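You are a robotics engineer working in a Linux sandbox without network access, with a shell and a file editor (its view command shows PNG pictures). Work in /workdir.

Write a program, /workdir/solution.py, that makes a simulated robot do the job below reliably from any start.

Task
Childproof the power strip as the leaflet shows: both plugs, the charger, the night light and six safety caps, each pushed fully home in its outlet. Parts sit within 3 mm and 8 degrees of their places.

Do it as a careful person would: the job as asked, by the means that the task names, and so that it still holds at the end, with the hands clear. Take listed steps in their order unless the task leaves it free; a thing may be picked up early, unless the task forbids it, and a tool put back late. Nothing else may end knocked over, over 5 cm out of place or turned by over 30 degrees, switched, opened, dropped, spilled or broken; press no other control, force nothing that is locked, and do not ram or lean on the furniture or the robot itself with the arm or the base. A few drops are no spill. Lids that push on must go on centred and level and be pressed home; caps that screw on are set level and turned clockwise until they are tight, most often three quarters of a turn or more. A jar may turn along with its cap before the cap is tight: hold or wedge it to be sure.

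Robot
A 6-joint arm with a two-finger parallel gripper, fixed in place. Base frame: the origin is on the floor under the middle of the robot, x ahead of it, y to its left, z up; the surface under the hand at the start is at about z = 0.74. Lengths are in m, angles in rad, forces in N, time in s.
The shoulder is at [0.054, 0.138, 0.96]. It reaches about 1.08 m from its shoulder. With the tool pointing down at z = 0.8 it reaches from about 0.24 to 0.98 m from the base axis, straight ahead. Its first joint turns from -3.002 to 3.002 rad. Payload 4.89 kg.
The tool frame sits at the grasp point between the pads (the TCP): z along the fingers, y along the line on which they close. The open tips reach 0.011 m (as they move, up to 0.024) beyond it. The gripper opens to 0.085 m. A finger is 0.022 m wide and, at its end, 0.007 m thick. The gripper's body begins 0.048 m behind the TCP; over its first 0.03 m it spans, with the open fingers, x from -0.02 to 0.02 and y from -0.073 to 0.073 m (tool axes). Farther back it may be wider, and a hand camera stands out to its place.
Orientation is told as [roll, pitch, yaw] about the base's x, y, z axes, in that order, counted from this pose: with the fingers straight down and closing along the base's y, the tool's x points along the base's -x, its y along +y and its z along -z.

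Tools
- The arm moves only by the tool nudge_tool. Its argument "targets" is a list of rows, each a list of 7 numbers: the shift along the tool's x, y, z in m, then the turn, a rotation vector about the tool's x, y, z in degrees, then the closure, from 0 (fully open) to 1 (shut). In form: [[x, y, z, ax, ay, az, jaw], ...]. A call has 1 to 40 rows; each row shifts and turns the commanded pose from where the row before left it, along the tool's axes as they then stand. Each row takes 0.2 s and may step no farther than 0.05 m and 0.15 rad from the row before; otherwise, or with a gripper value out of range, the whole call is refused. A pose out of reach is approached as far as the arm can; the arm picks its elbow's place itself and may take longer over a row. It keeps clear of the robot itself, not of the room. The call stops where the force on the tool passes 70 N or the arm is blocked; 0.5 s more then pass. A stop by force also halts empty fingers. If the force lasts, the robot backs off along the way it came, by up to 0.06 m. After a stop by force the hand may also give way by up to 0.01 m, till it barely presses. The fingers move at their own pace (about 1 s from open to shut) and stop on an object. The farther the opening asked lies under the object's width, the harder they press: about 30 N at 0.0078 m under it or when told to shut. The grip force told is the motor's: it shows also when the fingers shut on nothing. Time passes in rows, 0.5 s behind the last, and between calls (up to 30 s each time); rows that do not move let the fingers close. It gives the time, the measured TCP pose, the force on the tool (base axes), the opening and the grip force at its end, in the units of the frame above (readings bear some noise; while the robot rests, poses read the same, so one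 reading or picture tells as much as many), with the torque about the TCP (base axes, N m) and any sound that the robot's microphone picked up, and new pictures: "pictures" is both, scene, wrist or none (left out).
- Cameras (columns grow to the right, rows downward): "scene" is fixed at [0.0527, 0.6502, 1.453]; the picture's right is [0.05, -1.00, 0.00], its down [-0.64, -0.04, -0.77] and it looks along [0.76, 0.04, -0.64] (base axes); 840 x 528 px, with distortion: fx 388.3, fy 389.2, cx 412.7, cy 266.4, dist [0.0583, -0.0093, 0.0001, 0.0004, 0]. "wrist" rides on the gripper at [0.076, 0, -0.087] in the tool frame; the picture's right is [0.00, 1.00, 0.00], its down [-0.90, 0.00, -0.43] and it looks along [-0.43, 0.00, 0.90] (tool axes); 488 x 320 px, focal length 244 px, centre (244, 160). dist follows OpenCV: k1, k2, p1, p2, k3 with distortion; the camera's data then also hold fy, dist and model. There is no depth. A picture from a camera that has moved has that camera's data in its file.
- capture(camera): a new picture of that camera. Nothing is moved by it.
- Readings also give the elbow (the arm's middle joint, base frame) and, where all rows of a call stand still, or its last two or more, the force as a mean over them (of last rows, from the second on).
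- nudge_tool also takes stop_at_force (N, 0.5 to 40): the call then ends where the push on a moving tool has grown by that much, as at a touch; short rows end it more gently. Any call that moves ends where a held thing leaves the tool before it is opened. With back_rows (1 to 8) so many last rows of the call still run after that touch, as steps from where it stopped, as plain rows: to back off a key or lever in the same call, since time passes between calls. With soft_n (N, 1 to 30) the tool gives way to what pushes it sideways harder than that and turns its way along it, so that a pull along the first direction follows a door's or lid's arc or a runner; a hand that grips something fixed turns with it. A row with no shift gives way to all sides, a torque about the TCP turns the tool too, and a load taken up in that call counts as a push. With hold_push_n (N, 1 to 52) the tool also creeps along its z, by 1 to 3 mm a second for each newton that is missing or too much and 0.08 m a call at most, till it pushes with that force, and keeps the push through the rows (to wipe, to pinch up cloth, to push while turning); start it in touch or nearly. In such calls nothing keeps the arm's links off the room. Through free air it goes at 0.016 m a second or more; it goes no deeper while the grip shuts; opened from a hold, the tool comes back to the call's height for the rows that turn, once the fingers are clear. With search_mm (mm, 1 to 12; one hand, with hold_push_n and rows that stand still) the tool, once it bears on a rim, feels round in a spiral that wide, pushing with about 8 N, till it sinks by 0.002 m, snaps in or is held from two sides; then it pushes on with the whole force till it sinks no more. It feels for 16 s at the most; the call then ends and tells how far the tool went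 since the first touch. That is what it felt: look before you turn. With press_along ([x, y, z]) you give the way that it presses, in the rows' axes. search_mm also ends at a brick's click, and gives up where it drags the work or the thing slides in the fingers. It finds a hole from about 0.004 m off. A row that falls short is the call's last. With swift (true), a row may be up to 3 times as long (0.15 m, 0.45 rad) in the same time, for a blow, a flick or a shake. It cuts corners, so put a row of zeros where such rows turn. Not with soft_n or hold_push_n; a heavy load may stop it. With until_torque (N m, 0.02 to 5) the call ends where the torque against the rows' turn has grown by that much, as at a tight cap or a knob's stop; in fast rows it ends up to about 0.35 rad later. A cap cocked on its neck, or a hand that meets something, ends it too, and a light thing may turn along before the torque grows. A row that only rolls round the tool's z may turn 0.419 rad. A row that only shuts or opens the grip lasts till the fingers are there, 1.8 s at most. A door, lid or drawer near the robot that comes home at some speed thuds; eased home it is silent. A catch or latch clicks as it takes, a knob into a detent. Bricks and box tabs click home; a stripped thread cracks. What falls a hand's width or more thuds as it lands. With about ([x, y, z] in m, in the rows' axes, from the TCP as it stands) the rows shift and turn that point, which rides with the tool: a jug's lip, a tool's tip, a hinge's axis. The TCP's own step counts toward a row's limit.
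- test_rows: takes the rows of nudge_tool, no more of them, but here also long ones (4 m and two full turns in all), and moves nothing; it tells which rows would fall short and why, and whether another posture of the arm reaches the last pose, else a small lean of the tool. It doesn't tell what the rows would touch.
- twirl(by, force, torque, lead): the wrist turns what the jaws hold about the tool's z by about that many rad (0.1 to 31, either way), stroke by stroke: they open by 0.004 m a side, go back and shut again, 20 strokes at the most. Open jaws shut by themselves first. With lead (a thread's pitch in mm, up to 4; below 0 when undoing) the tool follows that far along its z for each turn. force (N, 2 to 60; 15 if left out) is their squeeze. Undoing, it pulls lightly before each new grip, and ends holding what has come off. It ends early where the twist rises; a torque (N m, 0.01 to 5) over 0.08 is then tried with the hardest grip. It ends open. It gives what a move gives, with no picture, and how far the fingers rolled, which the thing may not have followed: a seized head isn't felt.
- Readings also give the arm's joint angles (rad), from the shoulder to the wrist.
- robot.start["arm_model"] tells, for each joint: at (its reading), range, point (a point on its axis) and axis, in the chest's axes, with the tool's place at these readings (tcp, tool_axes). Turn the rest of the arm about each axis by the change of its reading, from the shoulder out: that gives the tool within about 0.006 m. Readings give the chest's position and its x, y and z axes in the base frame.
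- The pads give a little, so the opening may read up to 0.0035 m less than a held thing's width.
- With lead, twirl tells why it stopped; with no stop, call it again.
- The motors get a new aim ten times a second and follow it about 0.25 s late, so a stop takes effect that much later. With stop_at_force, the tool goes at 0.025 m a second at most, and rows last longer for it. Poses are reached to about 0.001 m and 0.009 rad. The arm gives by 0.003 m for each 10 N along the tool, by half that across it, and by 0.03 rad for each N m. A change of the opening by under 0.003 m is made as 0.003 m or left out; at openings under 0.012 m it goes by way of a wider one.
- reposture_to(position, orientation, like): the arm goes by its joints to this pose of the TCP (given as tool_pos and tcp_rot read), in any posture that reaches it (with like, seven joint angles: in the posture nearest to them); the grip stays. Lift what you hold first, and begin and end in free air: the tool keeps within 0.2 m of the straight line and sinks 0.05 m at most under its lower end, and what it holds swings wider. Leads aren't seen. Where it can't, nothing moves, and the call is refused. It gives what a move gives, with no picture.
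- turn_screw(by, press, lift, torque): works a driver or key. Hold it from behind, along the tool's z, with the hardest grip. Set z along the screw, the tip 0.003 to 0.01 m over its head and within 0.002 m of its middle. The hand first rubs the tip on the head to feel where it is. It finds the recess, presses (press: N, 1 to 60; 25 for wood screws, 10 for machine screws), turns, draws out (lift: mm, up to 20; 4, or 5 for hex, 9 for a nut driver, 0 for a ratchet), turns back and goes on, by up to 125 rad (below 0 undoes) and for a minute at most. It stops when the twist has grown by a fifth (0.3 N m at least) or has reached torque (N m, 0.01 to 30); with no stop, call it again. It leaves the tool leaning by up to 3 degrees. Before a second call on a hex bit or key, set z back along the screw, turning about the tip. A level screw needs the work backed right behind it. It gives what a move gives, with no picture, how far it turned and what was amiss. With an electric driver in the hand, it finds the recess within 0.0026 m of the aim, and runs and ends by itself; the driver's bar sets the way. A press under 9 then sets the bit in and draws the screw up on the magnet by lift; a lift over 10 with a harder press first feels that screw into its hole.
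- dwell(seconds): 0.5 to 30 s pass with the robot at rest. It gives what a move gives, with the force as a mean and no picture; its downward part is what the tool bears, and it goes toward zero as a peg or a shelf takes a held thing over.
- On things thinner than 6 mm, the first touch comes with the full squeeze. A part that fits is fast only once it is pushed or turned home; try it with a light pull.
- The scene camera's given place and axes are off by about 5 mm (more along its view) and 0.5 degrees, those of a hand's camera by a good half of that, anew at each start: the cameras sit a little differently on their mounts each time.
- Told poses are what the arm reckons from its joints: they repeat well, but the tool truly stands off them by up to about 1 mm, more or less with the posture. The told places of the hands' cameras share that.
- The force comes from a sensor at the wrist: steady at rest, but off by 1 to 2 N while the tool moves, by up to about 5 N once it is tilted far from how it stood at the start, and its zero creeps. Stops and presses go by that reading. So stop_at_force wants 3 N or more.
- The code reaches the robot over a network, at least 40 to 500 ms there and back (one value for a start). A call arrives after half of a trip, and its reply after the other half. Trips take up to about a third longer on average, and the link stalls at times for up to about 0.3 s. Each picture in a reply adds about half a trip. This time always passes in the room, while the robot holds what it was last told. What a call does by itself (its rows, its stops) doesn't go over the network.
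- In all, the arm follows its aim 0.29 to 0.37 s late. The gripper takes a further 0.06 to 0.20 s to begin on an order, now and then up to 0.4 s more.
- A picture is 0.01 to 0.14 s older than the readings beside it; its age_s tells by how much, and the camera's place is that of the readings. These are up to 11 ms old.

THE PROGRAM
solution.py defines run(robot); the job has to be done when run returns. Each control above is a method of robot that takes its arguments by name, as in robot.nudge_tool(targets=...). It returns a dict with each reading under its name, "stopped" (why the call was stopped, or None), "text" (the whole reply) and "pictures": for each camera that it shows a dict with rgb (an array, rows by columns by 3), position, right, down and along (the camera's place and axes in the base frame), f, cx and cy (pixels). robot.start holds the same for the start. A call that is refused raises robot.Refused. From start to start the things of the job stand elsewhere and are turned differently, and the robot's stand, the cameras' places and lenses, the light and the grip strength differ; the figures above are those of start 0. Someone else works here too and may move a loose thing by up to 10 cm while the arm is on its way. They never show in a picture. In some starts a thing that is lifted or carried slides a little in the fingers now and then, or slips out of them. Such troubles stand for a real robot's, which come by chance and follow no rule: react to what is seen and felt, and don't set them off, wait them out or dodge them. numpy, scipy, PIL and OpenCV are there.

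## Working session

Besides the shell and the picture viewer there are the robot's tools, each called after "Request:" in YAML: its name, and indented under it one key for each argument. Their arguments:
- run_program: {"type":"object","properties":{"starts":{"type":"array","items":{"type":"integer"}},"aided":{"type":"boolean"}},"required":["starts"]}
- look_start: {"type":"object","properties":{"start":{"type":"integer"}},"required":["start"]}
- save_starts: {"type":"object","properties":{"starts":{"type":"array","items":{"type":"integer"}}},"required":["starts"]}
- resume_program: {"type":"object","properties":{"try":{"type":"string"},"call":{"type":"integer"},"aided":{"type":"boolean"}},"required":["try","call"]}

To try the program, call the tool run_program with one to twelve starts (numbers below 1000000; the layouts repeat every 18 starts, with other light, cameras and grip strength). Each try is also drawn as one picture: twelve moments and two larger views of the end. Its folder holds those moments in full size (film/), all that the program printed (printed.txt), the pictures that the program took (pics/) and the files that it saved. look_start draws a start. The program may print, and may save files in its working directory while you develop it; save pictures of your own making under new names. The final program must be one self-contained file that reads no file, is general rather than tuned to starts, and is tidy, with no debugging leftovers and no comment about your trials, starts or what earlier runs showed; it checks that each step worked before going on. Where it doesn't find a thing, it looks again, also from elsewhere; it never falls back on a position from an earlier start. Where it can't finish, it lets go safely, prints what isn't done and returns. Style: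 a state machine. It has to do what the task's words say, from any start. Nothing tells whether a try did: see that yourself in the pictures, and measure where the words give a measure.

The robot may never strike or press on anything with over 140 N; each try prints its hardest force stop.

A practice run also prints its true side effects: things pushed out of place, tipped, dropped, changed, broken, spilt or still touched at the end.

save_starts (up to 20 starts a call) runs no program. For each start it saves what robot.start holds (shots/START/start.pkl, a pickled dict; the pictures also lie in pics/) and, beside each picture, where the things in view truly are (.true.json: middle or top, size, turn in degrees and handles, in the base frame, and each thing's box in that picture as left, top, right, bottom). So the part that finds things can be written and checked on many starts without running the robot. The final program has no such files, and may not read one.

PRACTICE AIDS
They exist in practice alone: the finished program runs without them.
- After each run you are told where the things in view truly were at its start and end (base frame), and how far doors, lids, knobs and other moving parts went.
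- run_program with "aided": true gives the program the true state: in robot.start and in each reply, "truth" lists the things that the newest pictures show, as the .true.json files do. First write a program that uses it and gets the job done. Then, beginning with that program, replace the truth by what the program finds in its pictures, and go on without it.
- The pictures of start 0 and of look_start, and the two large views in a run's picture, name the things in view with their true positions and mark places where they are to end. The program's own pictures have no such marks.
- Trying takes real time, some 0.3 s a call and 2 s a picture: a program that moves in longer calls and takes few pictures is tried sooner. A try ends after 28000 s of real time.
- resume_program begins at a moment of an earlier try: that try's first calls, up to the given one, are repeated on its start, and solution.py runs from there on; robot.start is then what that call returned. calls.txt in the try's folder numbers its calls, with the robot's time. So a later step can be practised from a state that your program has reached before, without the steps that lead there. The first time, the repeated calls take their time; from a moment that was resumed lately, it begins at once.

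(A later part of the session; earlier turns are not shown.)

```bash
cd /workdir; cat src/a_geometry.py src/b_kin.py src/c_shapes.py src/d_view.py
```

```text
"""Childproof a power strip as its leaflet shows.

The program is a state machine (class Job).  It finds the strip, calibrates the hand camera on the outlets
and then takes the parts in the leaflet's order: look, plan a grip, pick, turn upright, insert, press home,
check.  Lengths are in metres; a pose is a 4 x 4 matrix in the base frame.
"""
import contextlib
import enum
import functools
import itertools
from dataclasses import dataclass, field, replace

import cv2
import numpy as np
from scipy.optimize import least_squares
from scipy.spatial.transform import Rotation

MM = 0.001
DEG = np.pi / 180
X, Y, Z = np.eye(3)
TOOL_DOWN = np.diag([-1.0, 1.0, -1.0])


# ---------------------------------------------------------------------------------------------- geometry

def unit(v):
    return v / np.maximum(np.linalg.norm(v, axis=-1, keepdims=True), 1e-12)


def turn(rotvec):
    return cv2.Rodrigues(np.asarray(rotvec, float))[0]


def rotvec(R):
    return Rotation.from_matrix(R[..., :3, :3]).as_rotvec()


def pose(R=np.eye(3), p=(0, 0, 0)):
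    T = np.eye(4)
    T[:3, :3], T[:3, 3] = R, p
    return T


def inverse(T):
    return pose(T[:3, :3].T, -T[:3, :3].T @ T[:3, 3])


def apply(T, points):
    return np.asarray(points) @ T[:3, :3].T + T[:3, 3]


def shifted(T, by):
    return pose(T[:3, :3], T[:3, 3] + by)


def turned(T, vector, about=None):
    """T turned by a rotation vector in base axes about a point (its own origin by default)."""
    about = T[:3, 3] if about is None else np.asarray(about)
    R = turn(vector)
    return pose(R @ T[:3, :3], about + R @ (T[:3, 3] - about))


def apart(A, B):
    """Distance and angle between two poses."""
    cosine = (np.sum(A[:3, :3] * B[:3, :3]) - 1) / 2
    return np.linalg.norm(A[:3, 3] - B[:3, 3]), np.arccos(np.clip(cosine, -1, 1))


def between(A, B, step=0.04, angle=0.13):
    """Poses along the straight way from A (left out) to B."""
    d, a = apart(A, B)
    n = max(1, int(np.ceil(max(d / step, a / angle))))
    w = rotvec(B[:3, :3] @ A[:3, :3].T)
    return [pose(turn(w * s) @ A[:3, :3], A[:3, 3] + s * (B[:3, 3] - A[:3, 3])) for s in np.arange(1, n + 1) / n]


def heading(angle):
    return np.array([np.cos(angle), np.sin(angle), 0.0])


def bearing(v):
    return np.arctan2(v[1], v[0])


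def wrap(angle):
    return (angle + np.pi) % (2 * np.pi) - np.pi


def tool_axes(yaw, pitch=0.0, roll=0.0):
    return turn(Z * yaw) @ turn(Y * pitch) @ turn(X * roll) @ TOOL_DOWN


# -------------------------------------------------------------------------------------------- kinematics

class Kinematics:
    """Closed form for the six-joint arm with its elbow up, from the robot's own arm model."""

    def __init__(self, start):
        model = start["arm_model"]
        joints = [0, 1, 3, 4, 5, 6]
        self.low, self.high = np.array(model["range"])[joints].T
        base, shoulder, elbow, wrist, bend, flange = np.array(model["point"])[joints]
        side = np.array(model["axis"][1])
        self.origin = np.array(start["chest position"]) + base
        self.upper = np.linalg.norm(np.cross(elbow - shoulder, side))
        self.fore = np.linalg.norm(np.cross(wrist - elbow, side))
        self.offset = (bend - base) @ side
        self.link = abs((flange - bend) @ np.array(model["axis"][5]))
        self.hand = (np.array(model["tcp"]) - bend) @ np.array(model["axis"][6])

    def frames(self, q):
        """For joint angles (n x 6): the arm plane's normal, elbow, wrist, the link's direction and the tool poses."""
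        q = np.atleast_2d(q)
        c, s = np.cos(q[..., None]), np.sin(q[..., None])
        out, side = c[:, 0] * X + s[:, 0] * Y, c[:, 0] * Y - s[:, 0] * X
        a = (q[:, 1] + q[:, 2])[:, None]
        b = a - q[:, 3:4]
        elbow = self.origin + self.upper * (s[:, 1] * out + c[:, 1] * Z)
        wrist = elbow + self.fore * (np.sin(a) * out + np.cos(a) * Z)
        link = np.cos(b) * out - np.sin(b) * Z
        z = c[:, 4] * side - s[:, 4] * (np.cos(b) * Z + np.sin(b) * out)
        x = -c[:, 5] * link - s[:, 5] * np.cross(z, link)
        T = np.tile(np.eye(4), (len(q), 1, 1))
        T[:, :3, 0], T[:, :3, 1], T[:, :3, 2] = x, np.cross(z, x), z
        T[:, :3, 3] = wrist + self.offset * side + self.link * link + self.hand * z
        return side, elbow, wrist, link, T

    def solve(self, T):
        """Joint angles for tool poses (n x 4 x 4), and the room left to the limits (below 0: out of reach)."""
        T = np.asarray(T).reshape(-1, 4, 4)
        x, z = T[:, :3, 0], T[:, :3, 2]
        w = T[:, :3, 3] - self.hand * z - self.origin
        radius = np.maximum(np.hypot(w[:, 0], w[:, 1]), self.offset + 1e-6)
        q0 = np.arctan2(w[:, 1], w[:, 0]) - np.arcsin(self.offset / radius)
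        out = np.cos(q0)[:, None] * X + np.sin(q0)[:, None] * Y
        side = np.cross(Z, out)
        q4 = np.arccos(np.clip(np.sum(z * side, 1), -1, 1))
        b = np.arctan2(-np.sum(z * out, 1), -z[:, 2])
        link = np.cos(b)[:, None] * out - np.sin(b)[:, None] * Z
        q5 = np.arctan2(-np.sum(x * np.cross(z, link), 1), -np.sum(x * link, 1))
        wrist = w - self.link * link
        r, h = np.sum(wrist * out, 1), wrist[:, 2]
        span = np.hypot(r, h)
        q2 = np.arccos(np.clip((span ** 2 - self.upper ** 2 - self.fore ** 2) / (2 * self.upper * self.fore), -1, 1))
        q1 = np.arctan2(r, h) - np.arctan2(self.fore * np.sin(q2), self.upper + self.fore * np.cos(q2))
        q = np.stack([q0, q1, q2, q1 + q2 - b, q4, q5], 1)
        room = np.minimum(q - self.low, self.high - q).min(1) - 0.03
        room = np.minimum(room, np.minimum(q4, np.pi - q4) - 0.35)
        room = np.minimum(room, 5 * np.minimum(self.upper + self.fore - 0.006 - span, span - 0.25))
        return q, room


# ------------------------------------------------------------------------------------------------ shapes

CORNERS = np.array(list(itertools.product((-1.0, 1.0), repeat=3)))
ROUNDING = unit(np.array([[1.0, 0, 0], [0, 1, 0], [0, 0, 1], [1, 1, 0], [1, 0, 1], [0, 1, 1]]))


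class Piece:
    """A box with rounded edges, given in mm."""

    def __init__(self, centre, size, radius=0.0, colour=None, sharp=True):
        self.centre, self.half, self.radius = np.array(centre) * MM, np.array(size) * MM / 2, radius * MM
        self.colour, self.sharp = colour, sharp
        self.core = self.centre + CORNERS * (self.half - self.radius)
        skin = self.core[:, None] + CORNERS[:, None] * ROUNDING * self.radius
        self.skin = skin.reshape(-1, 3) if radius else self.core

    def distance(self, points):
        d = np.abs(points - self.centre) - (self.half - self.radius)
        return np.linalg.norm(np.maximum(d, 0), axis=-1) + np.minimum(d.max(-1), 0) - self.radius

    def blocks(self, eye, points):
        """Which of the points the piece hides from the eye."""
        half = self.half - 0.3 * self.radius
        ray = np.where(np.abs(points - eye) < 1e-9, 1e-9, points - eye)
        a, b = (self.centre - half - eye) / ray, (self.centre + half - eye) / ray
        enter, leave = np.minimum(a, b).max(1), np.maximum(a, b).min(1)
        return (enter < leave) & (enter < 0.999) & (leave > 0)


BLADE = 16.0


def blades(colour):
    return [Piece((x, 0, -BLADE / 2), (1.5, 6.4, BLADE), 0, colour, sharp=colour == "white") for x in (-6.35, 6.35)]


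def plug_pieces(colour):
    return [Piece((0, 0, 14), (26, 18, 28), 3, colour), Piece((0, 0, 32.5), (8, 8, 15), 3.5, colour, sharp=False)] + blades("brass")


SHAPES = {
    "cap": [Piece((0, 0, 1.3), (34, 30, 2.6), 1, "white"), Piece((0, 0, 7.5), (22, 12, 13), 2, "white")] + blades("white"),
    "charger": [Piece((0, 0, 17), (34, 28, 34), 3, "black")] + blades("brass"),
    "night light": [Piece((0, 0, 30), (38, 36, 32), 9, "yellow"), Piece((0, 0, 7), (40, 36, 14), 4, "white")] + blades("brass"),
    "teal plug": plug_pieces("teal"),
    "pink plug": plug_pieces("pink"),
}


def tip_depth(width):
    """How far the finger tips reach beyond the TCP at this opening."""
    return np.sqrt(0.0575 ** 2 - (width / 2 - 0.0055) ** 2) - 0.0332


def lowest_tip(tool, width):
    """The middle of the finger tips' lowest edge."""
    return apply(tool, [np.clip(-tool[2, 0] * 0.15, -0.0105, 0.0105), 0, tip_depth(width)])


def finger_pieces(width):
    """Pads, their ribs and the knuckles, in the tool frame."""
    tip, y = tip_depth(width) / MM, width / MM / 2
    return [Piece(centre, size) for s in (-1, 1) for centre, size in (
        ((0, s * (y + 3.8), tip - 19), (22, 7.6, 38)),
        ((0, s * (y + 11), tip - 31), (15, 8, 24)),
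        ((0, s * (y + 7.5), tip - 46), (39, 13, 13)),
        ((0, s * (y + 17), tip - 51), (28, 30, 15)),
        ((0, s * (y + 8), tip - 68), (40, 50, 32)))]


@functools.lru_cache(maxsize=64)
def hand_balls(width):
    """Balls (centres in the tool frame, radii with a margin) that enclose the hand."""
    balls = []
    for number, piece in enumerate(finger_pieces(width)):
        step, margin = (0.006, 0.001) if number % 5 in (0, 2) else (0.017, 0.002)
        axes = [np.linspace(-h, h, int(np.ceil(2 * h / step)) + 1) for h in piece.half]
        grid = np.array(list(itertools.product(*axes)))
        edge = np.sum(np.abs(grid) > piece.half - 1e-9, 1) >= 2
        balls += [(*p, margin) for p in piece.centre + grid[edge]]
    balls += [(0, y, z, 0.025) for y in (-0.052, -0.02, 0.02, 0.052) for z in (-0.07, -0.092)]
    balls += [(0, 0, z, 0.047) for z in (-0.115, -0.145, -0.175, -0.205)]
    balls += [(0.082, 0, -0.102, 0.026), (0.055, 0, -0.12, 0.015)]
    balls += [(-0.043, y, -0.108, 0.026) for y in (-0.02, 0.02)]
    balls = np.array(balls)
    return balls[:, :3], balls[:, 3]


def corded(kind):
    return kind.endswith("plug")


def corners_of(kind):
    return np.vstack([piece.skin for piece in SHAPES[kind]])


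def top_of(kind):
    """The height of the surface that the fingers press on, over the face that meets the outlet."""
    return max(piece.centre[2] + piece.half[2] for piece in SHAPES[kind] if piece.sharp)


@functools.lru_cache(maxsize=None)
def rests_of(kind):
    """The ways a part can lie on a level top: its pose over the origin, and the rise needed to tip it out of that.

    A part looks the same after half a turn about its z axis, so only one of each such pair is given.
    """
    pieces, points = SHAPES[kind], corners_of(kind)
    mass = np.average([p.centre for p in pieces], 0, [p.half.prod() for p in pieces])
    rests = {}
    for axis in (X, Y):
        turns = [turn(axis * a * DEG) for a in range(360)]
        height = np.array([-((points - mass) @ R[2]).min() for R in turns])
        for a, R in enumerate(turns):
            rise = min(height[(a + s * np.arange(1, 16)) % 360].max() for s in (-1, 1)) - height[a]
            if height[a] <= height[np.arange(a - 4, a + 5) % 360].min() and rise > 0.0001 and R[2, 0] + R[2, 1] > -0.01:
                T = pose(R, -R @ mass + Z * height[a])
                rests.setdefault(tuple(np.round(R[2], 2) + 0.0), (T, rise))
    return list(rests.values())


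# ---------------------------------------------------------------------------------------------- pictures

def soft(x):
    return np.clip(0.5 + x, 0, 1)


def disc(radius):
    return cv2.getStructuringElement(cv2.MORPH_ELLIPSE, (2 * radius + 1, 2 * radius + 1))


def sample(image, pixels, outside=None):
    pixels = np.asarray(pixels, np.float32)
    border = cv2.BORDER_REPLICATE if outside is None else cv2.BORDER_CONSTANT
    return cv2.remap(image, pixels[..., 0], pixels[..., 1], cv2.INTER_LINEAR, borderMode=border, borderValue=outside or 0)


def paint(mask, pixels, value=1):
    hull = cv2.convexHull(np.clip(pixels * 8, -3e4, 3e4).astype(np.int32))
    cv2.fillConvexPoly(mask, hull, value, cv2.LINE_8, 3)


@dataclass
class Mount:
    """What is learnt about a camera: its error on its mount and its colour cast."""
    error: np.ndarray = field(default_factory=lambda: np.eye(4))
    gain: np.ndarray = field(default_factory=lambda: np.ones(3, np.float32))


class View:
    """A picture with its camera; for the hand camera also the tool's pose and opening."""

    def __init__(self, picture, mount, tool=None, width=None):
        self.raw, self.mount, self.tool, self.width = np.asarray(picture["rgb"]), mount, tool, width
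        axes = np.array([picture["right"], picture["down"], picture["along"]]).T
        self.told = pose(Rotation.from_matrix(axes).as_matrix(), picture["position"])
        self.focal = np.array([picture["f"], picture.get("fy", picture["f"])])
        self.centre = np.array([picture["cx"], picture["cy"]]) - 0.5
        self.lens = np.asarray(picture.get("dist", (0, 0)))[:2]
        self.shape = self.raw.shape[:2]
        self.refresh()

    def refresh(self):
        self.pose = self.told @ self.mount.error
        self.eye = self.pose[:3, 3]
        self.rgb = self.raw.astype(np.float32) * self.mount.gain
        self.maps, self.hidden, self.unknown = None, np.zeros(self.shape, bool), np.zeros(self.shape, bool)

    def blind(self, colour):
        """The pixels where this colour doesn't tell of a loose part."""
        return self.unknown if colour in ("white", "black") else self.hidden

    def project(self, points, camera=None):
        camera = self.pose if camera is None else camera
        c = (np.asarray(points) - camera[:3, 3]) @ camera[:3, :3]
        n = c[..., :2] / np.maximum(c[..., 2:], 1e-3)
        r2 = np.minimum(np.sum(n * n, -1, keepdims=True), 2.5)
        return n * (1 + self.lens[0] * r2 + self.lens[1] * r2 * r2) * self.focal + self.centre

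    def rays(self, pixels):
        seen = n = (np.asarray(pixels, float) - self.centre) / self.focal
        for _ in range(4):
            r2 = np.sum(n * n, -1, keepdims=True)
            n = seen / (1 + self.lens[0] * r2 + self.lens[1] * r2 * r2)
        return unit(np.concatenate([n, np.ones_like(n[..., :1])], -1) @ self.pose[:3, :3].T)

    def at_height(self, pixels, z):
        d = self.rays(pixels)
        return self.eye + d * (z - self.eye[2]) / np.minimum(d[..., 2:], -1e-3)

    def scale(self, point):
        """Pixels for each metre at this point."""
        return self.focal[0] / max((point - self.eye) @ self.pose[:3, 2], 1e-3)

    def contains(self, pixels, margin=0):
        return np.all((pixels >= margin) & (pixels <= np.array(self.shape[::-1]) - 1 - margin), -1)

    def cover(self, pieces, T, grow=0):
        """The pixels that these pieces take up."""
        mask = np.zeros(self.shape, np.uint8)
        for piece in pieces:
            points = apply(T, piece.skin)
            depth = (points - self.eye) @ self.pose[:3, 2]
            near = depth < 0.01
            if near.all():
                continue
            if near.any():
                s = ((depth[~near, None] - 0.01) / (depth[~near, None] - depth[near]))[..., None]
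                cut = points[~near, None] * (1 - s) + points[near] * s
                points = np.vstack([points[~near], cut.reshape(-1, 3)])
            paint(mask, self.project(points))
        return (cv2.dilate(mask, disc(grow)) if grow else mask) > 0

    def colour(self, name):
        """For each pixel, from 0 to 1, how well it has the named colour."""
        if self.maps is None:
            rgb = cv2.GaussianBlur(self.rgb, (0, 0), 0.7)
            red, green, blue = np.moveaxis(np.log(rgb + 6), -1, 0)
            a, b, light = red - green, green - blue, rgb.mean(2)
            wood = soft((a + b - 0.36) / 0.1) * soft((0.48 - a) / 0.1) * soft((0.72 - b) / 0.1) * soft((a - 0.05) / 0.1)
            wood *= soft((b - 0.12) / 0.1)
            small = cv2.resize(np.dstack([wood * light, wood]), None, fx=0.125, fy=0.125, interpolation=cv2.INTER_AREA)
            near, far = (cv2.GaussianBlur(small, (0, 0), s) for s in (3, 15))
            level = near + 0.05 * far + np.float32([1e-3 * np.median(light), 1e-3])
            level = light / cv2.resize(level[..., 0] / level[..., 1], self.shape[::-1])
            plain = soft((0.33 - a - b) / 0.1) * soft((0.25 - np.abs(a)) / 0.1) * soft((0.28 - np.abs(b)) / 0.1)
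            yellow = soft((b - 0.78) / 0.2)
            self.maps = {
                "wood": wood * soft((level - 0.3) / 0.1), "plain": plain, "light": light, "level": level,
                "white": plain * soft((level - 0.66) / 0.15),
                "black": np.maximum(plain * soft((0.85 - level) / 0.15), soft((0.4 - level) / 0.1) * soft((0.45 - np.abs(a)) / 0.1)),
                "yellow": yellow * soft((0.36 - a) / 0.1), "brass": soft((b - 0.66) / 0.2),
                "teal": soft((-a - 0.35) / 0.3) * soft((b + 0.2) / 0.1),
                "blue": soft((-a - 0.25) / 0.2) * soft((-b - 0.22) / 0.1),
                "pink": soft((a - b - 0.4) / 0.3) * soft((0.02 - b) / 0.1),
                "red": soft((a - 0.7) / 0.2) * soft((b + 0.1) / 0.1),
                "hand": self.cover(finger_pieces(self.width), self.tool, 3) if self.tool is not None else np.zeros(self.shape, bool)}
        return self.maps[name]


def plane_grid(frame, u_range, v_range, step):
    """Points on the frame's xy plane; rows run along v and columns along u."""
    u, v = np.meshgrid(np.arange(u_range[0], u_range[1] + step / 2, step), np.arange(v_range[0], v_range[1] + step / 2, step))
    return apply(frame, np.stack([u, v, 0 * u], -1))


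def peak(score):
    """Column, row (between pixels) and height of a score map's highest point."""
    _, best, _, (x, y) = cv2.minMaxLoc(score)
    if not (0 < x < score.shape[1] - 1 and 0 < y < score.shape[0] - 1):
        return np.array([x, y], float), 0.0
    offset = [(a - c) / (2 * (a - 2 * b + c) - 1e-9) for a, b, c in (score[y, x - 1:x + 2], score[y - 1:y + 2, x])]
    return np.array([x, y]) + offset, best


# -------------------------------------------------------------------------------------------- the strip
# Its frame lies on its top: x (u) points along it to the switch and y (v) across it to the back row.

STRIP_HEIGHT = 0.032
STRIP_BODY = Piece((18, 0, -16), (324, 120, 32), 3)
STRIP_SWITCH = Piece((161, 0, 2), (22, 30, 6))
STRIP_TABS = [Piece((u, 0, -29), (24, 24, 6)) for u in (-154, 190)]
OUTLETS = {(row, column): np.array([(column - 2) * 0.056, v, 0.0])
           for row, v in (("front", -0.029), ("back", 0.029)) for column in range(5)}
FACE = Piece((0, -2.6, 0), (36.3, 33.5, 16), 8)
HOLES = [Piece((-6.35, 0, 0), (2.6, 7.7, 2)), Piece((6.35, 0, 0), (2.6, 7.7, 2)), Piece((0, -11.9, 0), (4.7, 4.7, 4.7), 2.35)]


def outlet_pattern(points, pixel):
    """The brightness of an empty outlet at these points of its own frame."""
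    face = soft(-FACE.distance(points) / pixel)
    hole = np.max([soft(-h.distance(points) / pixel) for h in HOLES], 0)
    return (0.48 + 0.52 * face - 0.9 * hole).astype(np.float32)


def find_strip(view, top, around=(0.4, 0.0), span=1.0):
    """The strip's frame from one picture, by its ten white faces and its red switch; None if it isn't there."""
    step = 0.004
    grid = plane_grid(pose(p=(*around[:2], top)), (-span, span), (-span, span), step)
    pixels = view.project(grid)
    bright = np.log(view.colour("light") + 10).astype(np.float32)
    flat = sample(bright, pixels)
    plain = sample(view.colour("plain"), pixels, 0.0)
    local = plane_grid(np.eye(4), (-0.152, 0.152), (-0.152, 0.152), step)
    best = (0.5, None)
    for yaw in np.arange(0, 180, 3) * DEG:
        p = local @ turn(Z * yaw)
        body = ((np.abs(p[..., 0]) < 0.14) & (np.abs(p[..., 1]) < 0.056)).astype(np.float32)
        cell = np.stack([(p[..., 0] + 0.028) % 0.056 - 0.028, np.abs(p[..., 1]) - 0.029 - 0.0026, p[..., 2]], -1)
        pattern = soft(-FACE.distance(cell) / step).astype(np.float32)
        pattern = (pattern - (pattern * body).sum() / body.sum()) * body
        mean, square, share = (cv2.filter2D(image, -1, body / body.sum()) for image in (flat, flat * flat, plain))
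        score = cv2.filter2D(flat, -1, pattern / np.sqrt((pattern ** 2).sum() * body.sum()))
        score *= soft((share - 0.7) / 0.3) / np.sqrt(np.maximum(square - mean * mean, 0) + 0.01)
        (x, y), height = peak(score)
        if height > best[0]:
            best = (height, pose(turn(Z * yaw), grid[0, 0] + step * np.array([x, y, 0])))
    if best[1] is None:
        return None
    ends = [turned(best[1], Z * a) for a in (0, np.pi)]
    red = [sample(view.colour("red"), view.project(plane_grid(T, (0.14, 0.185), (-0.025, 0.025), 0.002)), 0.0).mean() for T in ends]
    if max(red) < 0.03:
        return None
    frame = ends[int(np.argmax(red))]
    return shifted(frame, 0.0026 * frame[:3, 1])


def find_outlet(view, strip, place, reach):
    """Where the picture shows this outlet's middle, and how like an empty outlet it looks there (to 1)."""
    frame, step = strip @ pose(p=place), 0.0005
    inner = plane_grid(np.eye(4), (-0.022, 0.022), (-0.0235, 0.0185), step)
    own = view.project(apply(frame, inner[::6, ::6]))
    if not view.contains(own, 2).all() or sample(view.colour("hand").astype(np.float32), own).any():
        return None, 0.0
    pixels = view.project(plane_grid(frame, (-0.022 - reach, 0.022 + reach), (-0.0235 - reach, 0.0185 + reach), step))
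    pattern = cv2.GaussianBlur(outlet_pattern(inner, step), (0, 0), 0.7 / view.scale(frame[:3, 3]) / step)
    shift, score = peak(cv2.matchTemplate(sample(view.rgb.mean(2), pixels), pattern, cv2.TM_CCOEFF_NORMED))
    return view.project(apply(frame, [*(shift * step - reach), 0])), score


def outlet_sightings(views, strip, reach):
    found = [(view, place, *find_outlet(view, strip, place, reach)) for view in views for place in OUTLETS.values()]
    return [(view, place, pixel) for view, place, pixel, score in found if score > 0.8]


def calibrate(views, strip, mount, top, doubt):
    """Fit the strip's frame and the hand camera's mount to the outlets seen; gives the frame and the misfit in pixels.

    The strip's top is known to lie at the height top, give or take doubt.
    """
    misfit = np.inf
    for reach in (0.02, 0.004):
        seen = outlet_sightings(views, strip, reach)
        if len(seen) < 6:
            return strip, np.inf

        def unpack(x, start=strip):
            return pose(turn(x[3:6]), x[:3]), shifted(turned(start, Z * x[9]), x[6:9])

        def residual(x, seen=seen):
            error, frame = unpack(x)
            off = [view.project(apply(frame, place), view.told @ error) - pixel for view, place, pixel in seen]
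            return np.r_[np.ravel(off), x[:3] / 0.008, x[3:6] / 0.012, np.full(9, (frame[2, 3] - top) / doubt / 3)]

        first = np.r_[mount.error[:3, 3], rotvec(mount.error), np.zeros(4)]
        fit = least_squares(residual, first, loss="soft_l1", f_scale=0.7, x_scale=0.001)
        mount.error, strip = unpack(fit.x)
        misfit = np.sqrt(np.mean(fit.fun[:2 * len(seen)] ** 2))
        for view in views:
            view.refresh()
    return strip, misfit


def balance_white(views, strip, mount):
    """Take the camera's colour cast from the outlets' faces."""
    spots = apply(strip, [place + [u, 0.008, 0] for place in OUTLETS.values() for u in (-0.012, 0, 0.012)])
    colours = []
    for view in views:
        pixels = view.project(spots)
        colours += list(sample(view.raw, pixels[None])[0][view.contains(pixels, 2)])
    red, green, blue = np.median(np.array(colours) / np.mean(colours, 1, keepdims=True).clip(1), 0)
    mount.gain = np.float32([1.02 / red, 1.005 / green, 0.975 / blue])
```

```bash
cd /workdir; cat src/e_fit.py src/f_arm.py src/g_space.py
```

```text
# ------------------------------------------------------------------------------------ fitting a part

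DARK_RIM = 0.00045  # a glossy black edge mirrors its background, so it looks this much smaller


def outline(view, pieces, T, spacing=2.5):
    """Points on the part's visible outline, their outward normals in the picture and their pieces' numbers."""
    eye = apply(inverse(T), view.eye)
    points, normals, owners = [], [], []
    for number, piece in enumerate(pieces):
        if not piece.sharp:
            continue
        pixels = view.project(apply(T, piece.core))
        hull = cv2.convexHull(pixels.astype(np.float32), returnPoints=False)[:, 0]
        a, b = piece.core[hull], piece.core[np.roll(hull, -1)]
        out = unit(np.cross(a - eye, b - eye))
        out *= np.sign(np.sum(out * (a - piece.centre), 1, keepdims=True))
        counts = (np.linalg.norm(pixels[hull] - pixels[np.roll(hull, -1)], axis=1) / spacing).astype(int)
        side = np.repeat(np.arange(len(hull)), counts)
        s = np.concatenate([(np.arange(n) + 0.5) / max(n, 1) for n in counts])[:, None]
        p, n = a[side] * (1 - s) + b[side] * s, out[side]
        if piece.radius > 0.002:
            p, n = np.vstack([p, a]), np.vstack([n, unit(out + np.roll(out, 1, 0))])
        p = p + (piece.radius - (DARK_RIM if piece.colour == "black" else 0)) * n
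        seen = np.ones(len(p), bool)
        for other in pieces:
            if other is not piece:
                seen &= ~other.blocks(eye, p) & (other.distance(p) > -0.0002)
        points.append(p[seen])
        normals.append(n[seen])
        owners.append(np.full(seen.sum(), number))
    points, normals, owners = np.vstack(points), np.vstack(normals), np.concatenate(owners)
    world = apply(T, points)
    pixels = view.project(world)
    normals = unit(view.project(apply(T, points + 0.0002 * normals)) - pixels)
    seen = view.contains(pixels, 4)
    if view.tool is not None:
        to_tool = inverse(view.tool)
        for piece in finger_pieces(view.width):
            seen &= ~piece.blocks(apply(to_tool, view.eye), apply(to_tool, world))
    return points[seen], normals[seen], owners[seen]


def find_edges(view, pieces, T, reach):
    """Outline points with the pixels where the picture shows them, and which of them were found."""
    points, normals, owners = outline(view, pieces, T)
    pixels = view.project(apply(T, points))
    if len(points) == 0:
        return points, normals, pixels, np.zeros(0, bool)
    offsets = np.arange(-2 * reach - 6, 2 * reach + 7) / 2
    lines = pixels[:, None] + offsets[:, None] * normals[:, None]
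    rgb = sample(view.rgb, lines)
    own = np.zeros(lines.shape[:2], np.float32)
    free = sample(view.unknown.astype(np.float32), (pixels + 2 * normals)[None])[0] < 0.5
    free |= pieces[0].colour not in ("white", "black")
    for number in set(owners):
        rows, colour = owners == number, pieces[number].colour
        own[rows] = sample(view.colour(colour), lines[rows])
        beyond = apply(inverse(T), view.eye + 2 * view.rays(pixels[rows] + 1.5 * normals[rows]))
        for other in pieces:
            if other.colour == colour and other is not pieces[number]:
                free[rows] &= ~other.blocks(apply(inverse(T), view.eye), beyond)
    step = np.linalg.norm(rgb[:, 8:-4] - rgb[:, 4:-8], axis=2)
    leaves = np.maximum(own[:, 2:-10], own[:, 4:-8]) - np.minimum(own[:, 10:-2], own[:, 12:])
    score = step * np.clip(leaves, 0, 1) * np.exp(-0.5 * (offsets[6:-6] / reach) ** 2)
    best, rows = score.argmax(1), np.arange(len(points))
    near = best[:, None] + 6 + np.arange(-4, 5)
    profile = rgb[rows[:, None], near]
    contrast = profile[:, :2].mean(1) - profile[:, -2:].mean(1)
    inside = np.einsum("ijk,ik->ij", profile - profile[:, -2:].mean(1, keepdims=True), contrast)
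    inside = np.clip(inside / np.maximum(np.sum(contrast ** 2, 1, keepdims=True), 1), 0, 1)
    offset = offsets[best + 6] + 0.5 * (inside.sum(1) - 4.5)
    found = score[rows, best] > 10
    return points[free], normals[free], (pixels + offset[:, None] * normals)[free], found[free]


def stiffness(axes, shift, spin):
    """A prior on a pose: how far it may shift along, and turn about, the three axes (columns)."""
    K = np.zeros((6, 6))
    K[:3, :3], K[3:, 3:] = (axes / shift).T, (axes / spin).T
    return K


def refine(views, pieces, T, prior, K, reaches=(6, 4, 2, 2)):
    """Pull the pose onto the edges in the pictures; also gives the share of the outline that then fits."""
    middle, share = pieces[0].centre, 0.0
    for reach in reaches:
        edges = [find_edges(view, pieces, T, reach) for view in views]
        for _ in range(3):
            pivot = apply(T, middle)
            rows, errors = [], []
            for view, (points, normals, pixels, found) in zip(views, edges):
                world, n = apply(T, points[found]), normals[found]
                c = (world - view.eye) @ view.pose[:3, :3]
                slope = np.c_[n, -np.sum(n * c[:, :2], 1) / c[:, 2]] * view.focal[0] / c[:, 2:] @ view.pose[:3, :3].T
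                rows.append(np.c_[slope, np.cross(world - pivot, slope)])
                errors.append(np.sum(n * (pixels[found] - view.project(world)), 1))
            J, e = np.vstack(rows), np.concatenate(errors)
            w = 0.7 / np.sqrt(1 + (e / (0.3 * reach)) ** 2)
            back = np.r_[apply(prior, middle) - pivot, rotvec(prior[:3, :3] @ T[:3, :3].T)]
            move = np.linalg.lstsq(np.vstack([J * w[:, None], K]), np.r_[e * w, K @ back], rcond=None)[0]
            T = shifted(turned(T, move[3:], pivot), move[:3])
        share = np.sum(np.exp(-0.5 * (e / 0.9) ** 2)) / max(sum(len(found) for *_, found in edges), 12)
    return T, share


class Patch:
    """The part of a picture round a point, for comparing a part's silhouette with the colours there."""

    def __init__(self, view, pieces, point):
        self.view, self.pieces = view, pieces
        half = int(min(0.05 * view.scale(point), 130))
        self.corner = np.round(view.project(point)).astype(int) - half
        rows, columns = np.mgrid[:2 * half, :2 * half]
        pixels = np.dstack([columns, rows]) + self.corner
        self.colours = list(dict.fromkeys(piece.colour for piece in pieces))
        self.gain = [sample(np.float32(~view.blind(c)) * (2 * view.colour(c) - (0.6 if c == "brass" else 1)), pixels, 0.0)
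                     for c in self.colours]
        self.area = (0.03 * view.scale(point)) ** 2

    def match(self, T):
        """Pixels of the right colour under the silhouette less those of a wrong one, as a share of a part's usual area."""
        mask = np.zeros(self.gain[0].shape, np.uint8)
        for piece in sorted(self.pieces, key=lambda p: -np.linalg.norm(apply(T, p.centre) - self.view.eye)):
            paint(mask, self.view.project(apply(T, piece.skin)) - self.corner, 1 + self.colours.index(piece.colour))
        return sum(gain[mask == 1 + i].sum() * (3 if c == "brass" else 1)
                   for i, (c, gain) in enumerate(zip(self.colours, self.gain))) / self.area


def level_prior(shift, spin, lift=0.001, tilt=0.01):
    return stiffness(np.eye(3), [shift, shift, lift], [tilt, tilt, spin])


def recognise(views, kind, place, levels):
    """The pose of a part seen near this place, on a top at one of these levels; and how well it fits (to 1)."""
    pieces = SHAPES[kind]
    patches = [Patch(view, pieces, place) for view in views]

    def match(T):
        return np.mean([patch.match(T) for patch in patches])

    guesses = []
    for level, (rest, _) in itertools.product(levels, rests_of(kind)):
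        ring = [turned(rest, Z * yaw * DEG) for yaw in range(0, 360 if abs(rest[2, 2]) < 0.99 else 180, 12)]
        ring = [shifted(T, np.r_[(place - apply(T, pieces[0].centre))[:2], level]) for T in ring]
        scores = np.array([match(T) for T in ring])
        guesses += [(scores[i], ring[i]) for i in np.flatnonzero((scores >= np.roll(scores, 1)) & (scores >= np.roll(scores, -1)))]
    fits = []
    for _, guess in sorted(guesses, key=lambda guess: -guess[0])[:8]:
        T, share = refine(views, pieces, guess, guess, level_prior(0.01, 0.4), (9, 6, 4, 2))
        fits.append((share + match(T), share, T))
        T, share = refine(views, pieces, T, T, level_prior(0.01, 0.4, 0.01, 0.4), (5, 3, 2, 2))
        fits.append((share + match(T) - 0.1, share, T))
    _, share, T = max(fits, key=lambda fit: fit[0])
    return T, share


def blade_end(view, T, corner):
    """The pixel between the ends of a held plug's blades, which show as two thin lines that run up from its body."""
    tips = view.project(apply(T, [corner + [x, 0, 0] for x in (-0.00635, 0.00635)]))
    rows = view.project(apply(T, [0, np.sign(corner[1]) * 0.008, 0.001]))[1] - np.arange(2, 36, 0.5)
    line = 0
    for tip in tips:
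        brass = sample(view.rgb, np.dstack(np.meshgrid(tip[0] + np.arange(-12, 13) / 2, rows))) @ [0.5, 0.5, -1]
        ridge = brass[:, 8:-8] - (brass[:, :-16] + brass[:, 16:]) / 2
        line = line + ridge[:, ridge[:12].mean(0).argmax()]
    excess = np.cumsum(line - 0.45 * np.median(line[:12]))
    return np.array([tips[:, 0].mean(), rows[excess.argmax()] - 1.1])


def fit_held_plug(view, pieces, T, corner):
    """A held plug's pose and its fit.  Its outline hardly tells how it has turned between the pads; its blades' length does."""
    free = [0.0003, 0.004, 0.004]
    placed, _ = refine([view], pieces, T, T, stiffness(T[:3, :3], free, [0.01, 0.01, 0.01]), (14, 9, 6, 4, 2))
    normal = unit(np.cross(view.rays(blade_end(view, placed, corner)), view.pose[:3, 0]))
    pads = apply(T, [0, 0, 0.021])
    for _ in range(3):
        tip = apply(T, corner)
        T = turned(T, T[:3, 0] * np.clip((normal @ (view.eye - tip)) / (normal @ np.cross(T[:3, 0], tip - pads)), -0.3, 0.3), pads)
    on_sight = np.r_[normal, np.cross(apply(T, corner) - apply(T, pieces[0].centre), normal)] / 0.00003
    return refine([view], pieces, T, T, np.vstack([stiffness(T[:3, :3], free, [0.3, 0.01, 0.01]), on_sight]), (9, 6, 4, 2, 2))


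# ------------------------------------------------------------------------------------------------ the arm

class Trouble(Exception):
    """A step didn't go as planned."""


class NoWay(Trouble):
    """A move wasn't begun, for want of room or reach."""


class Arm:
    """The robot's controls in terms of poses."""
    OPEN = 0.085

    def __init__(self, robot):
        self.robot, self.mount = robot, Mount()
        self.heard, self.hold = "", None  # hold: the held part's pose in the tool frame
        self.read(robot.start)
        self.aim, self.opening = self.tool, self.OPEN

    def read(self, reply):
        self.tool = pose(Rotation.from_euler("xyz", reply["tcp_rot"]).as_matrix() @ TOOL_DOWN, reply["tool_pos"])
        self.width, self.squeeze = reply["grip_width"], reply["gripper_force"]
        self.stopped = reply.get("stopped")
        self.heard += str(reply.get("heard") or "")

    def follow(self, poses, **options):
        """Go through these poses, or as far as the robot's own stops allow."""
        closure = float(np.clip(1 - self.opening / self.OPEN, 0, 1))
        for first in range(0, len(poses), 40):
            rows = []
            for T in poses[first:first + 40]:
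                step = inverse(self.aim) @ T
                rows.append([*step[:3, 3].tolist(), *(rotvec(step) / DEG).tolist(), closure])
                self.aim = T
            try:
                self.read(self.robot.nudge_tool(targets=rows, **options))
            except self.robot.Refused as refusal:
                self.aim = self.tool
                raise Trouble(f"the robot refused a move: {refusal}")
            if self.stopped or "hold_push_n" in options:
                self.aim = self.tool
                return

    def travel(self, poses):
        """Go through these poses in free air and check that the arm got there."""
        self.follow(poses)
        if "left the tool" in str(self.stopped) and self.hold is None:
            reached = int(np.argmin([np.dot(apart(self.tool, T), (1, 0.1)) for T in poses]))
            self.follow(between(self.aim, poses[reached]) + poses[reached + 1:])
        distance, angle = apart(self.tool, poses[-1])
        if self.stopped or distance > 0.01 or angle > 0.06:
            self.aim = self.tool
            raise Trouble(f"a move fell short: {self.stopped}")

    def shift(self, by, step=0.02):
        self.travel(between(self.aim, shifted(self.aim, by), step))

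    def settle(self):
        """Take out what is left between the measured pose and the aim."""
        goal = self.aim
        for _ in range(2):
            shift, spin = goal[:3, 3] - self.tool[:3, 3], rotvec(goal @ inverse(self.tool))
            if np.abs(shift).max() < 0.00065 and np.abs(spin).max() < 0.006:
                return
            self.follow(between(goal, shifted(turned(goal, spin), shift)))
            self.aim = goal

    def feel_down(self, depth, force):
        """Go down until the hand meets something; tells whether it did."""
        self.follow(between(self.aim, shifted(self.aim, -Z * depth), 0.003), stop_at_force=force)
        return bool(self.stopped)

    def push_down(self, force, rows, **options):
        self.follow([self.aim] * rows, hold_push_n=force, press_along=(-self.aim[2, :3]).tolist(), **options)

    def set_opening(self, opening):
        self.opening = opening
        self.follow([self.aim])

    def picture(self):
        return View(self.robot.capture(camera="wrist")["pictures"]["wrist"], self.mount, self.tool, self.width)

    def scene(self):
        return View(self.robot.capture(camera="scene")["pictures"]["scene"], Mount())


# ------------------------------------------------------------------------- free space, ways and viewpoints

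CAMERA_PLACE, CAMERA_SIGHT = np.array([0.076, 0, -0.087]), unit(np.array([-0.33, 0, 0.944]))


class Space:
    """The table top and the solids on it, as they bear on the arm."""

    def __init__(self, kinematics, floor, solids):
        self.kinematics, self.floor = kinematics, floor
        self.solids = [(piece, inverse(T), apply(T, piece.centre), np.linalg.norm(piece.half)) for piece, T in solids]

    def distance(self, points, radii=0.0):
        """For groups of balls (n x m x 3): the least gap of each group to the solids, up to about 3 cm."""
        radii = np.broadcast_to(radii, points.shape[:2])
        middle = points.mean(1)
        size = (np.linalg.norm(points - middle[:, None], axis=2) + radii).max(1)
        gap = np.full(len(points), 0.03)
        for piece, to_piece, *_ in self.solids:
            near = piece.distance(apply(to_piece, middle)) < size + 0.03
            if near.any():
                gap[near] = np.minimum(gap[near], (piece.distance(apply(to_piece, points[near])) - radii[near]).min(1))
        return gap

    def clearance(self, poses, width, load=None):
        """For tool poses: the room left to the arm's limits, and the gap round the arm (and the points of its load)."""
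        poses = np.asarray(poses).reshape(-1, 4, 4)
        q, room = self.kinematics.solve(poses)
        gap = np.full(len(poses), -1.0)
        good = room > 0
        if good.any():
            T = poses[good]
            centres, radii = hand_balls(round(width, 3))
            if load is not None:
                centres, radii = np.vstack([centres, load]), np.r_[radii, np.zeros(len(load))]
            hand = centres @ T[:, :3, :3].transpose(0, 2, 1) + T[:, None, :3, 3]
            pads = centres[:, 2] > -0.04
            side, elbow, wrist, link, _ = self.kinematics.frames(q[good])
            bend = wrist + self.kinematics.offset * side
            arm = np.stack([bend + self.kinematics.link * link, bend + 0.05 * link, bend - 0.02 * link, (bend + wrist) / 2,
                            wrist - 0.02 * side, 0.75 * wrist + 0.25 * elbow, 0.5 * (wrist + elbow)], 1)
            groups = [(hand[:, pads], radii[pads]), (hand[:, ~pads], radii[~pads]), (arm, 0.065)]
            gaps = [self.distance(p, r) for p, r in groups] + [(p[..., 2] - r).min(1) - self.floor for p, r in groups[1:]]
            low = (groups[0][0][..., 2] - groups[0][1]).min(1) - self.floor
            gap[good] = np.min(gaps + [np.where(low > -0.009, 0.03, low)], 0)
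        return room, gap

    def passable(self, poses, width, load, margin):
        """Whether the arm can go through these poses; near their ends it may be as tight as it is there."""
        poses = np.array(poses)
        q, _ = self.kinematics.solve(poses)
        room, gap = self.clearance(poses, width, load)
        if room[1:].min() <= 0 or np.abs(np.diff(q, axis=0)).max() > 0.45:
            return False
        centres = hand_balls(round(width, 3))[0] if load is None else np.vstack([hand_balls(round(width, 3))[0], load])
        gap = np.minimum(gap, (poses[:, 2, :3] @ centres.T + poses[:, 2, 3:]).min(1) - self.floor)
        along = np.r_[0, np.cumsum(np.linalg.norm(np.diff(poses[:, :3, 3], axis=0), axis=1))]
        need = np.minimum(margin, np.minimum(gap[0] + 0.1 * along, gap[-1] + 0.1 * (along[-1] - along)) - 0.002)
        return bool(np.all(gap[1:] >= need[1:]))

    def swing(self, A, B, straight, pace):
        """Poses from A (left out) to B with the joints turning evenly; if straight, the TCP keeps to the line."""
        q = self.kinematics.solve([A, B])[0]
        count = int(max(np.abs(q[1] - q[0]).max() / (0.14 * pace), apart(A, B)[0] / (0.045 * pace))) + 1
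        while True:
            s = np.linspace(0, 1, count + 1)[:, None]
            poses = self.kinematics.frames(q[0] + s * (q[1] - q[0]))[-1]
            if straight:
                poses[:, :3, 3] = A[:3, 3] + s * (B[:3, 3] - A[:3, 3])
            poses[0], poses[-1] = A, B
            steps = np.array([apart(a, b) for a, b in zip(poses, poses[1:])])
            excess = (steps / [0.045 * pace, 0.14 * pace]).max()
            if excess <= 1:
                return list(poses[1:])
            if count > 400:
                return None
            count = int(count * min(excess, 1.5)) + 1

    def over(self, T, height):
        """A pose above T, at least this high, drawn in toward the robot as far as the reach demands."""
        up = shifted(T, Z * max(0.0, height - T[2, 3]))
        inward = -heading(bearing(T[:3, 3] - self.kinematics.origin))
        options = [shifted(up, inward * d) for d in np.arange(0, 0.3, 0.01)]
        return options[int(np.argmax(self.kinematics.solve(options)[1] > 0.01))]

    def way(self, A, B, width, load=None):
        """A clear way for the tool from A to B, as low as will do; None if there is none."""
        pace = 1.0 if load is None else 0.6
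        heights = self.floor + np.array([0, 0.08, 0.11, 0.15, 0.2, 0.27, 0.35])
        for margin, height, straight in itertools.product((0.02, 0.008), heights, (True, False)):
            a, b = self.over(A, height), self.over(B, height)
            middle = self.swing(a, b, straight, pace)
            if middle is None:
                continue
            rise = between(A, a, 0.04 * pace) if apart(A, a)[0] > 0.001 else []
            fall = between(b, B, 0.03 * pace) if apart(B, b)[0] > 0.001 else []
            poses = rise + middle + fall + ([] if fall else [B])
            fine = [A] + [T for pair in zip([A] + poses, poses) for T in between(*pair, 0.012, 0.08)]
            if self.passable(fine, width, load, margin):
                return poses
        return None

    def viewpoints(self, target, distance, here, cost, margin=0.015):
        """Tool poses from which the hand camera sees the target, the best first; cost rates the directions to it."""
        axes = np.array([tool_axes(yaw * DEG, pitch * DEG, roll * DEG) for yaw in range(-180, 180, 15)
                         for pitch in range(-40, 61, 10) for roll in (-30, 0, 30)])
        sight = axes @ CAMERA_SIGHT
        poses = np.tile(np.eye(4), (len(axes), 1, 1))
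        poses[:, :3, :3], poses[:, :3, 3] = axes, target - distance * sight - axes @ CAMERA_PLACE
        room, gap = self.clearance(poses, Arm.OPEN)
        rays = target - np.linspace(0.035, distance, 10)[:, None] * sight[:, None]
        hidden = np.clip(0.015 - self.distance(rays), 0, 0.03) * 100
        travel = np.abs(self.kinematics.solve(poses)[0] - self.kinematics.solve(here)[0]).max(1)
        total = cost(sight, axes) + hidden + 0.15 * travel + 0.3 * np.abs(axes[:, 2, 1]) + 3 * np.clip(0.1 - room, 0, 1)
        usable = (room > 0.02) & (gap > margin) & (poses[:, 2, 3] > self.floor + 0.06)
        return [poses[i] for i in np.argsort(total) if usable[i]]
```

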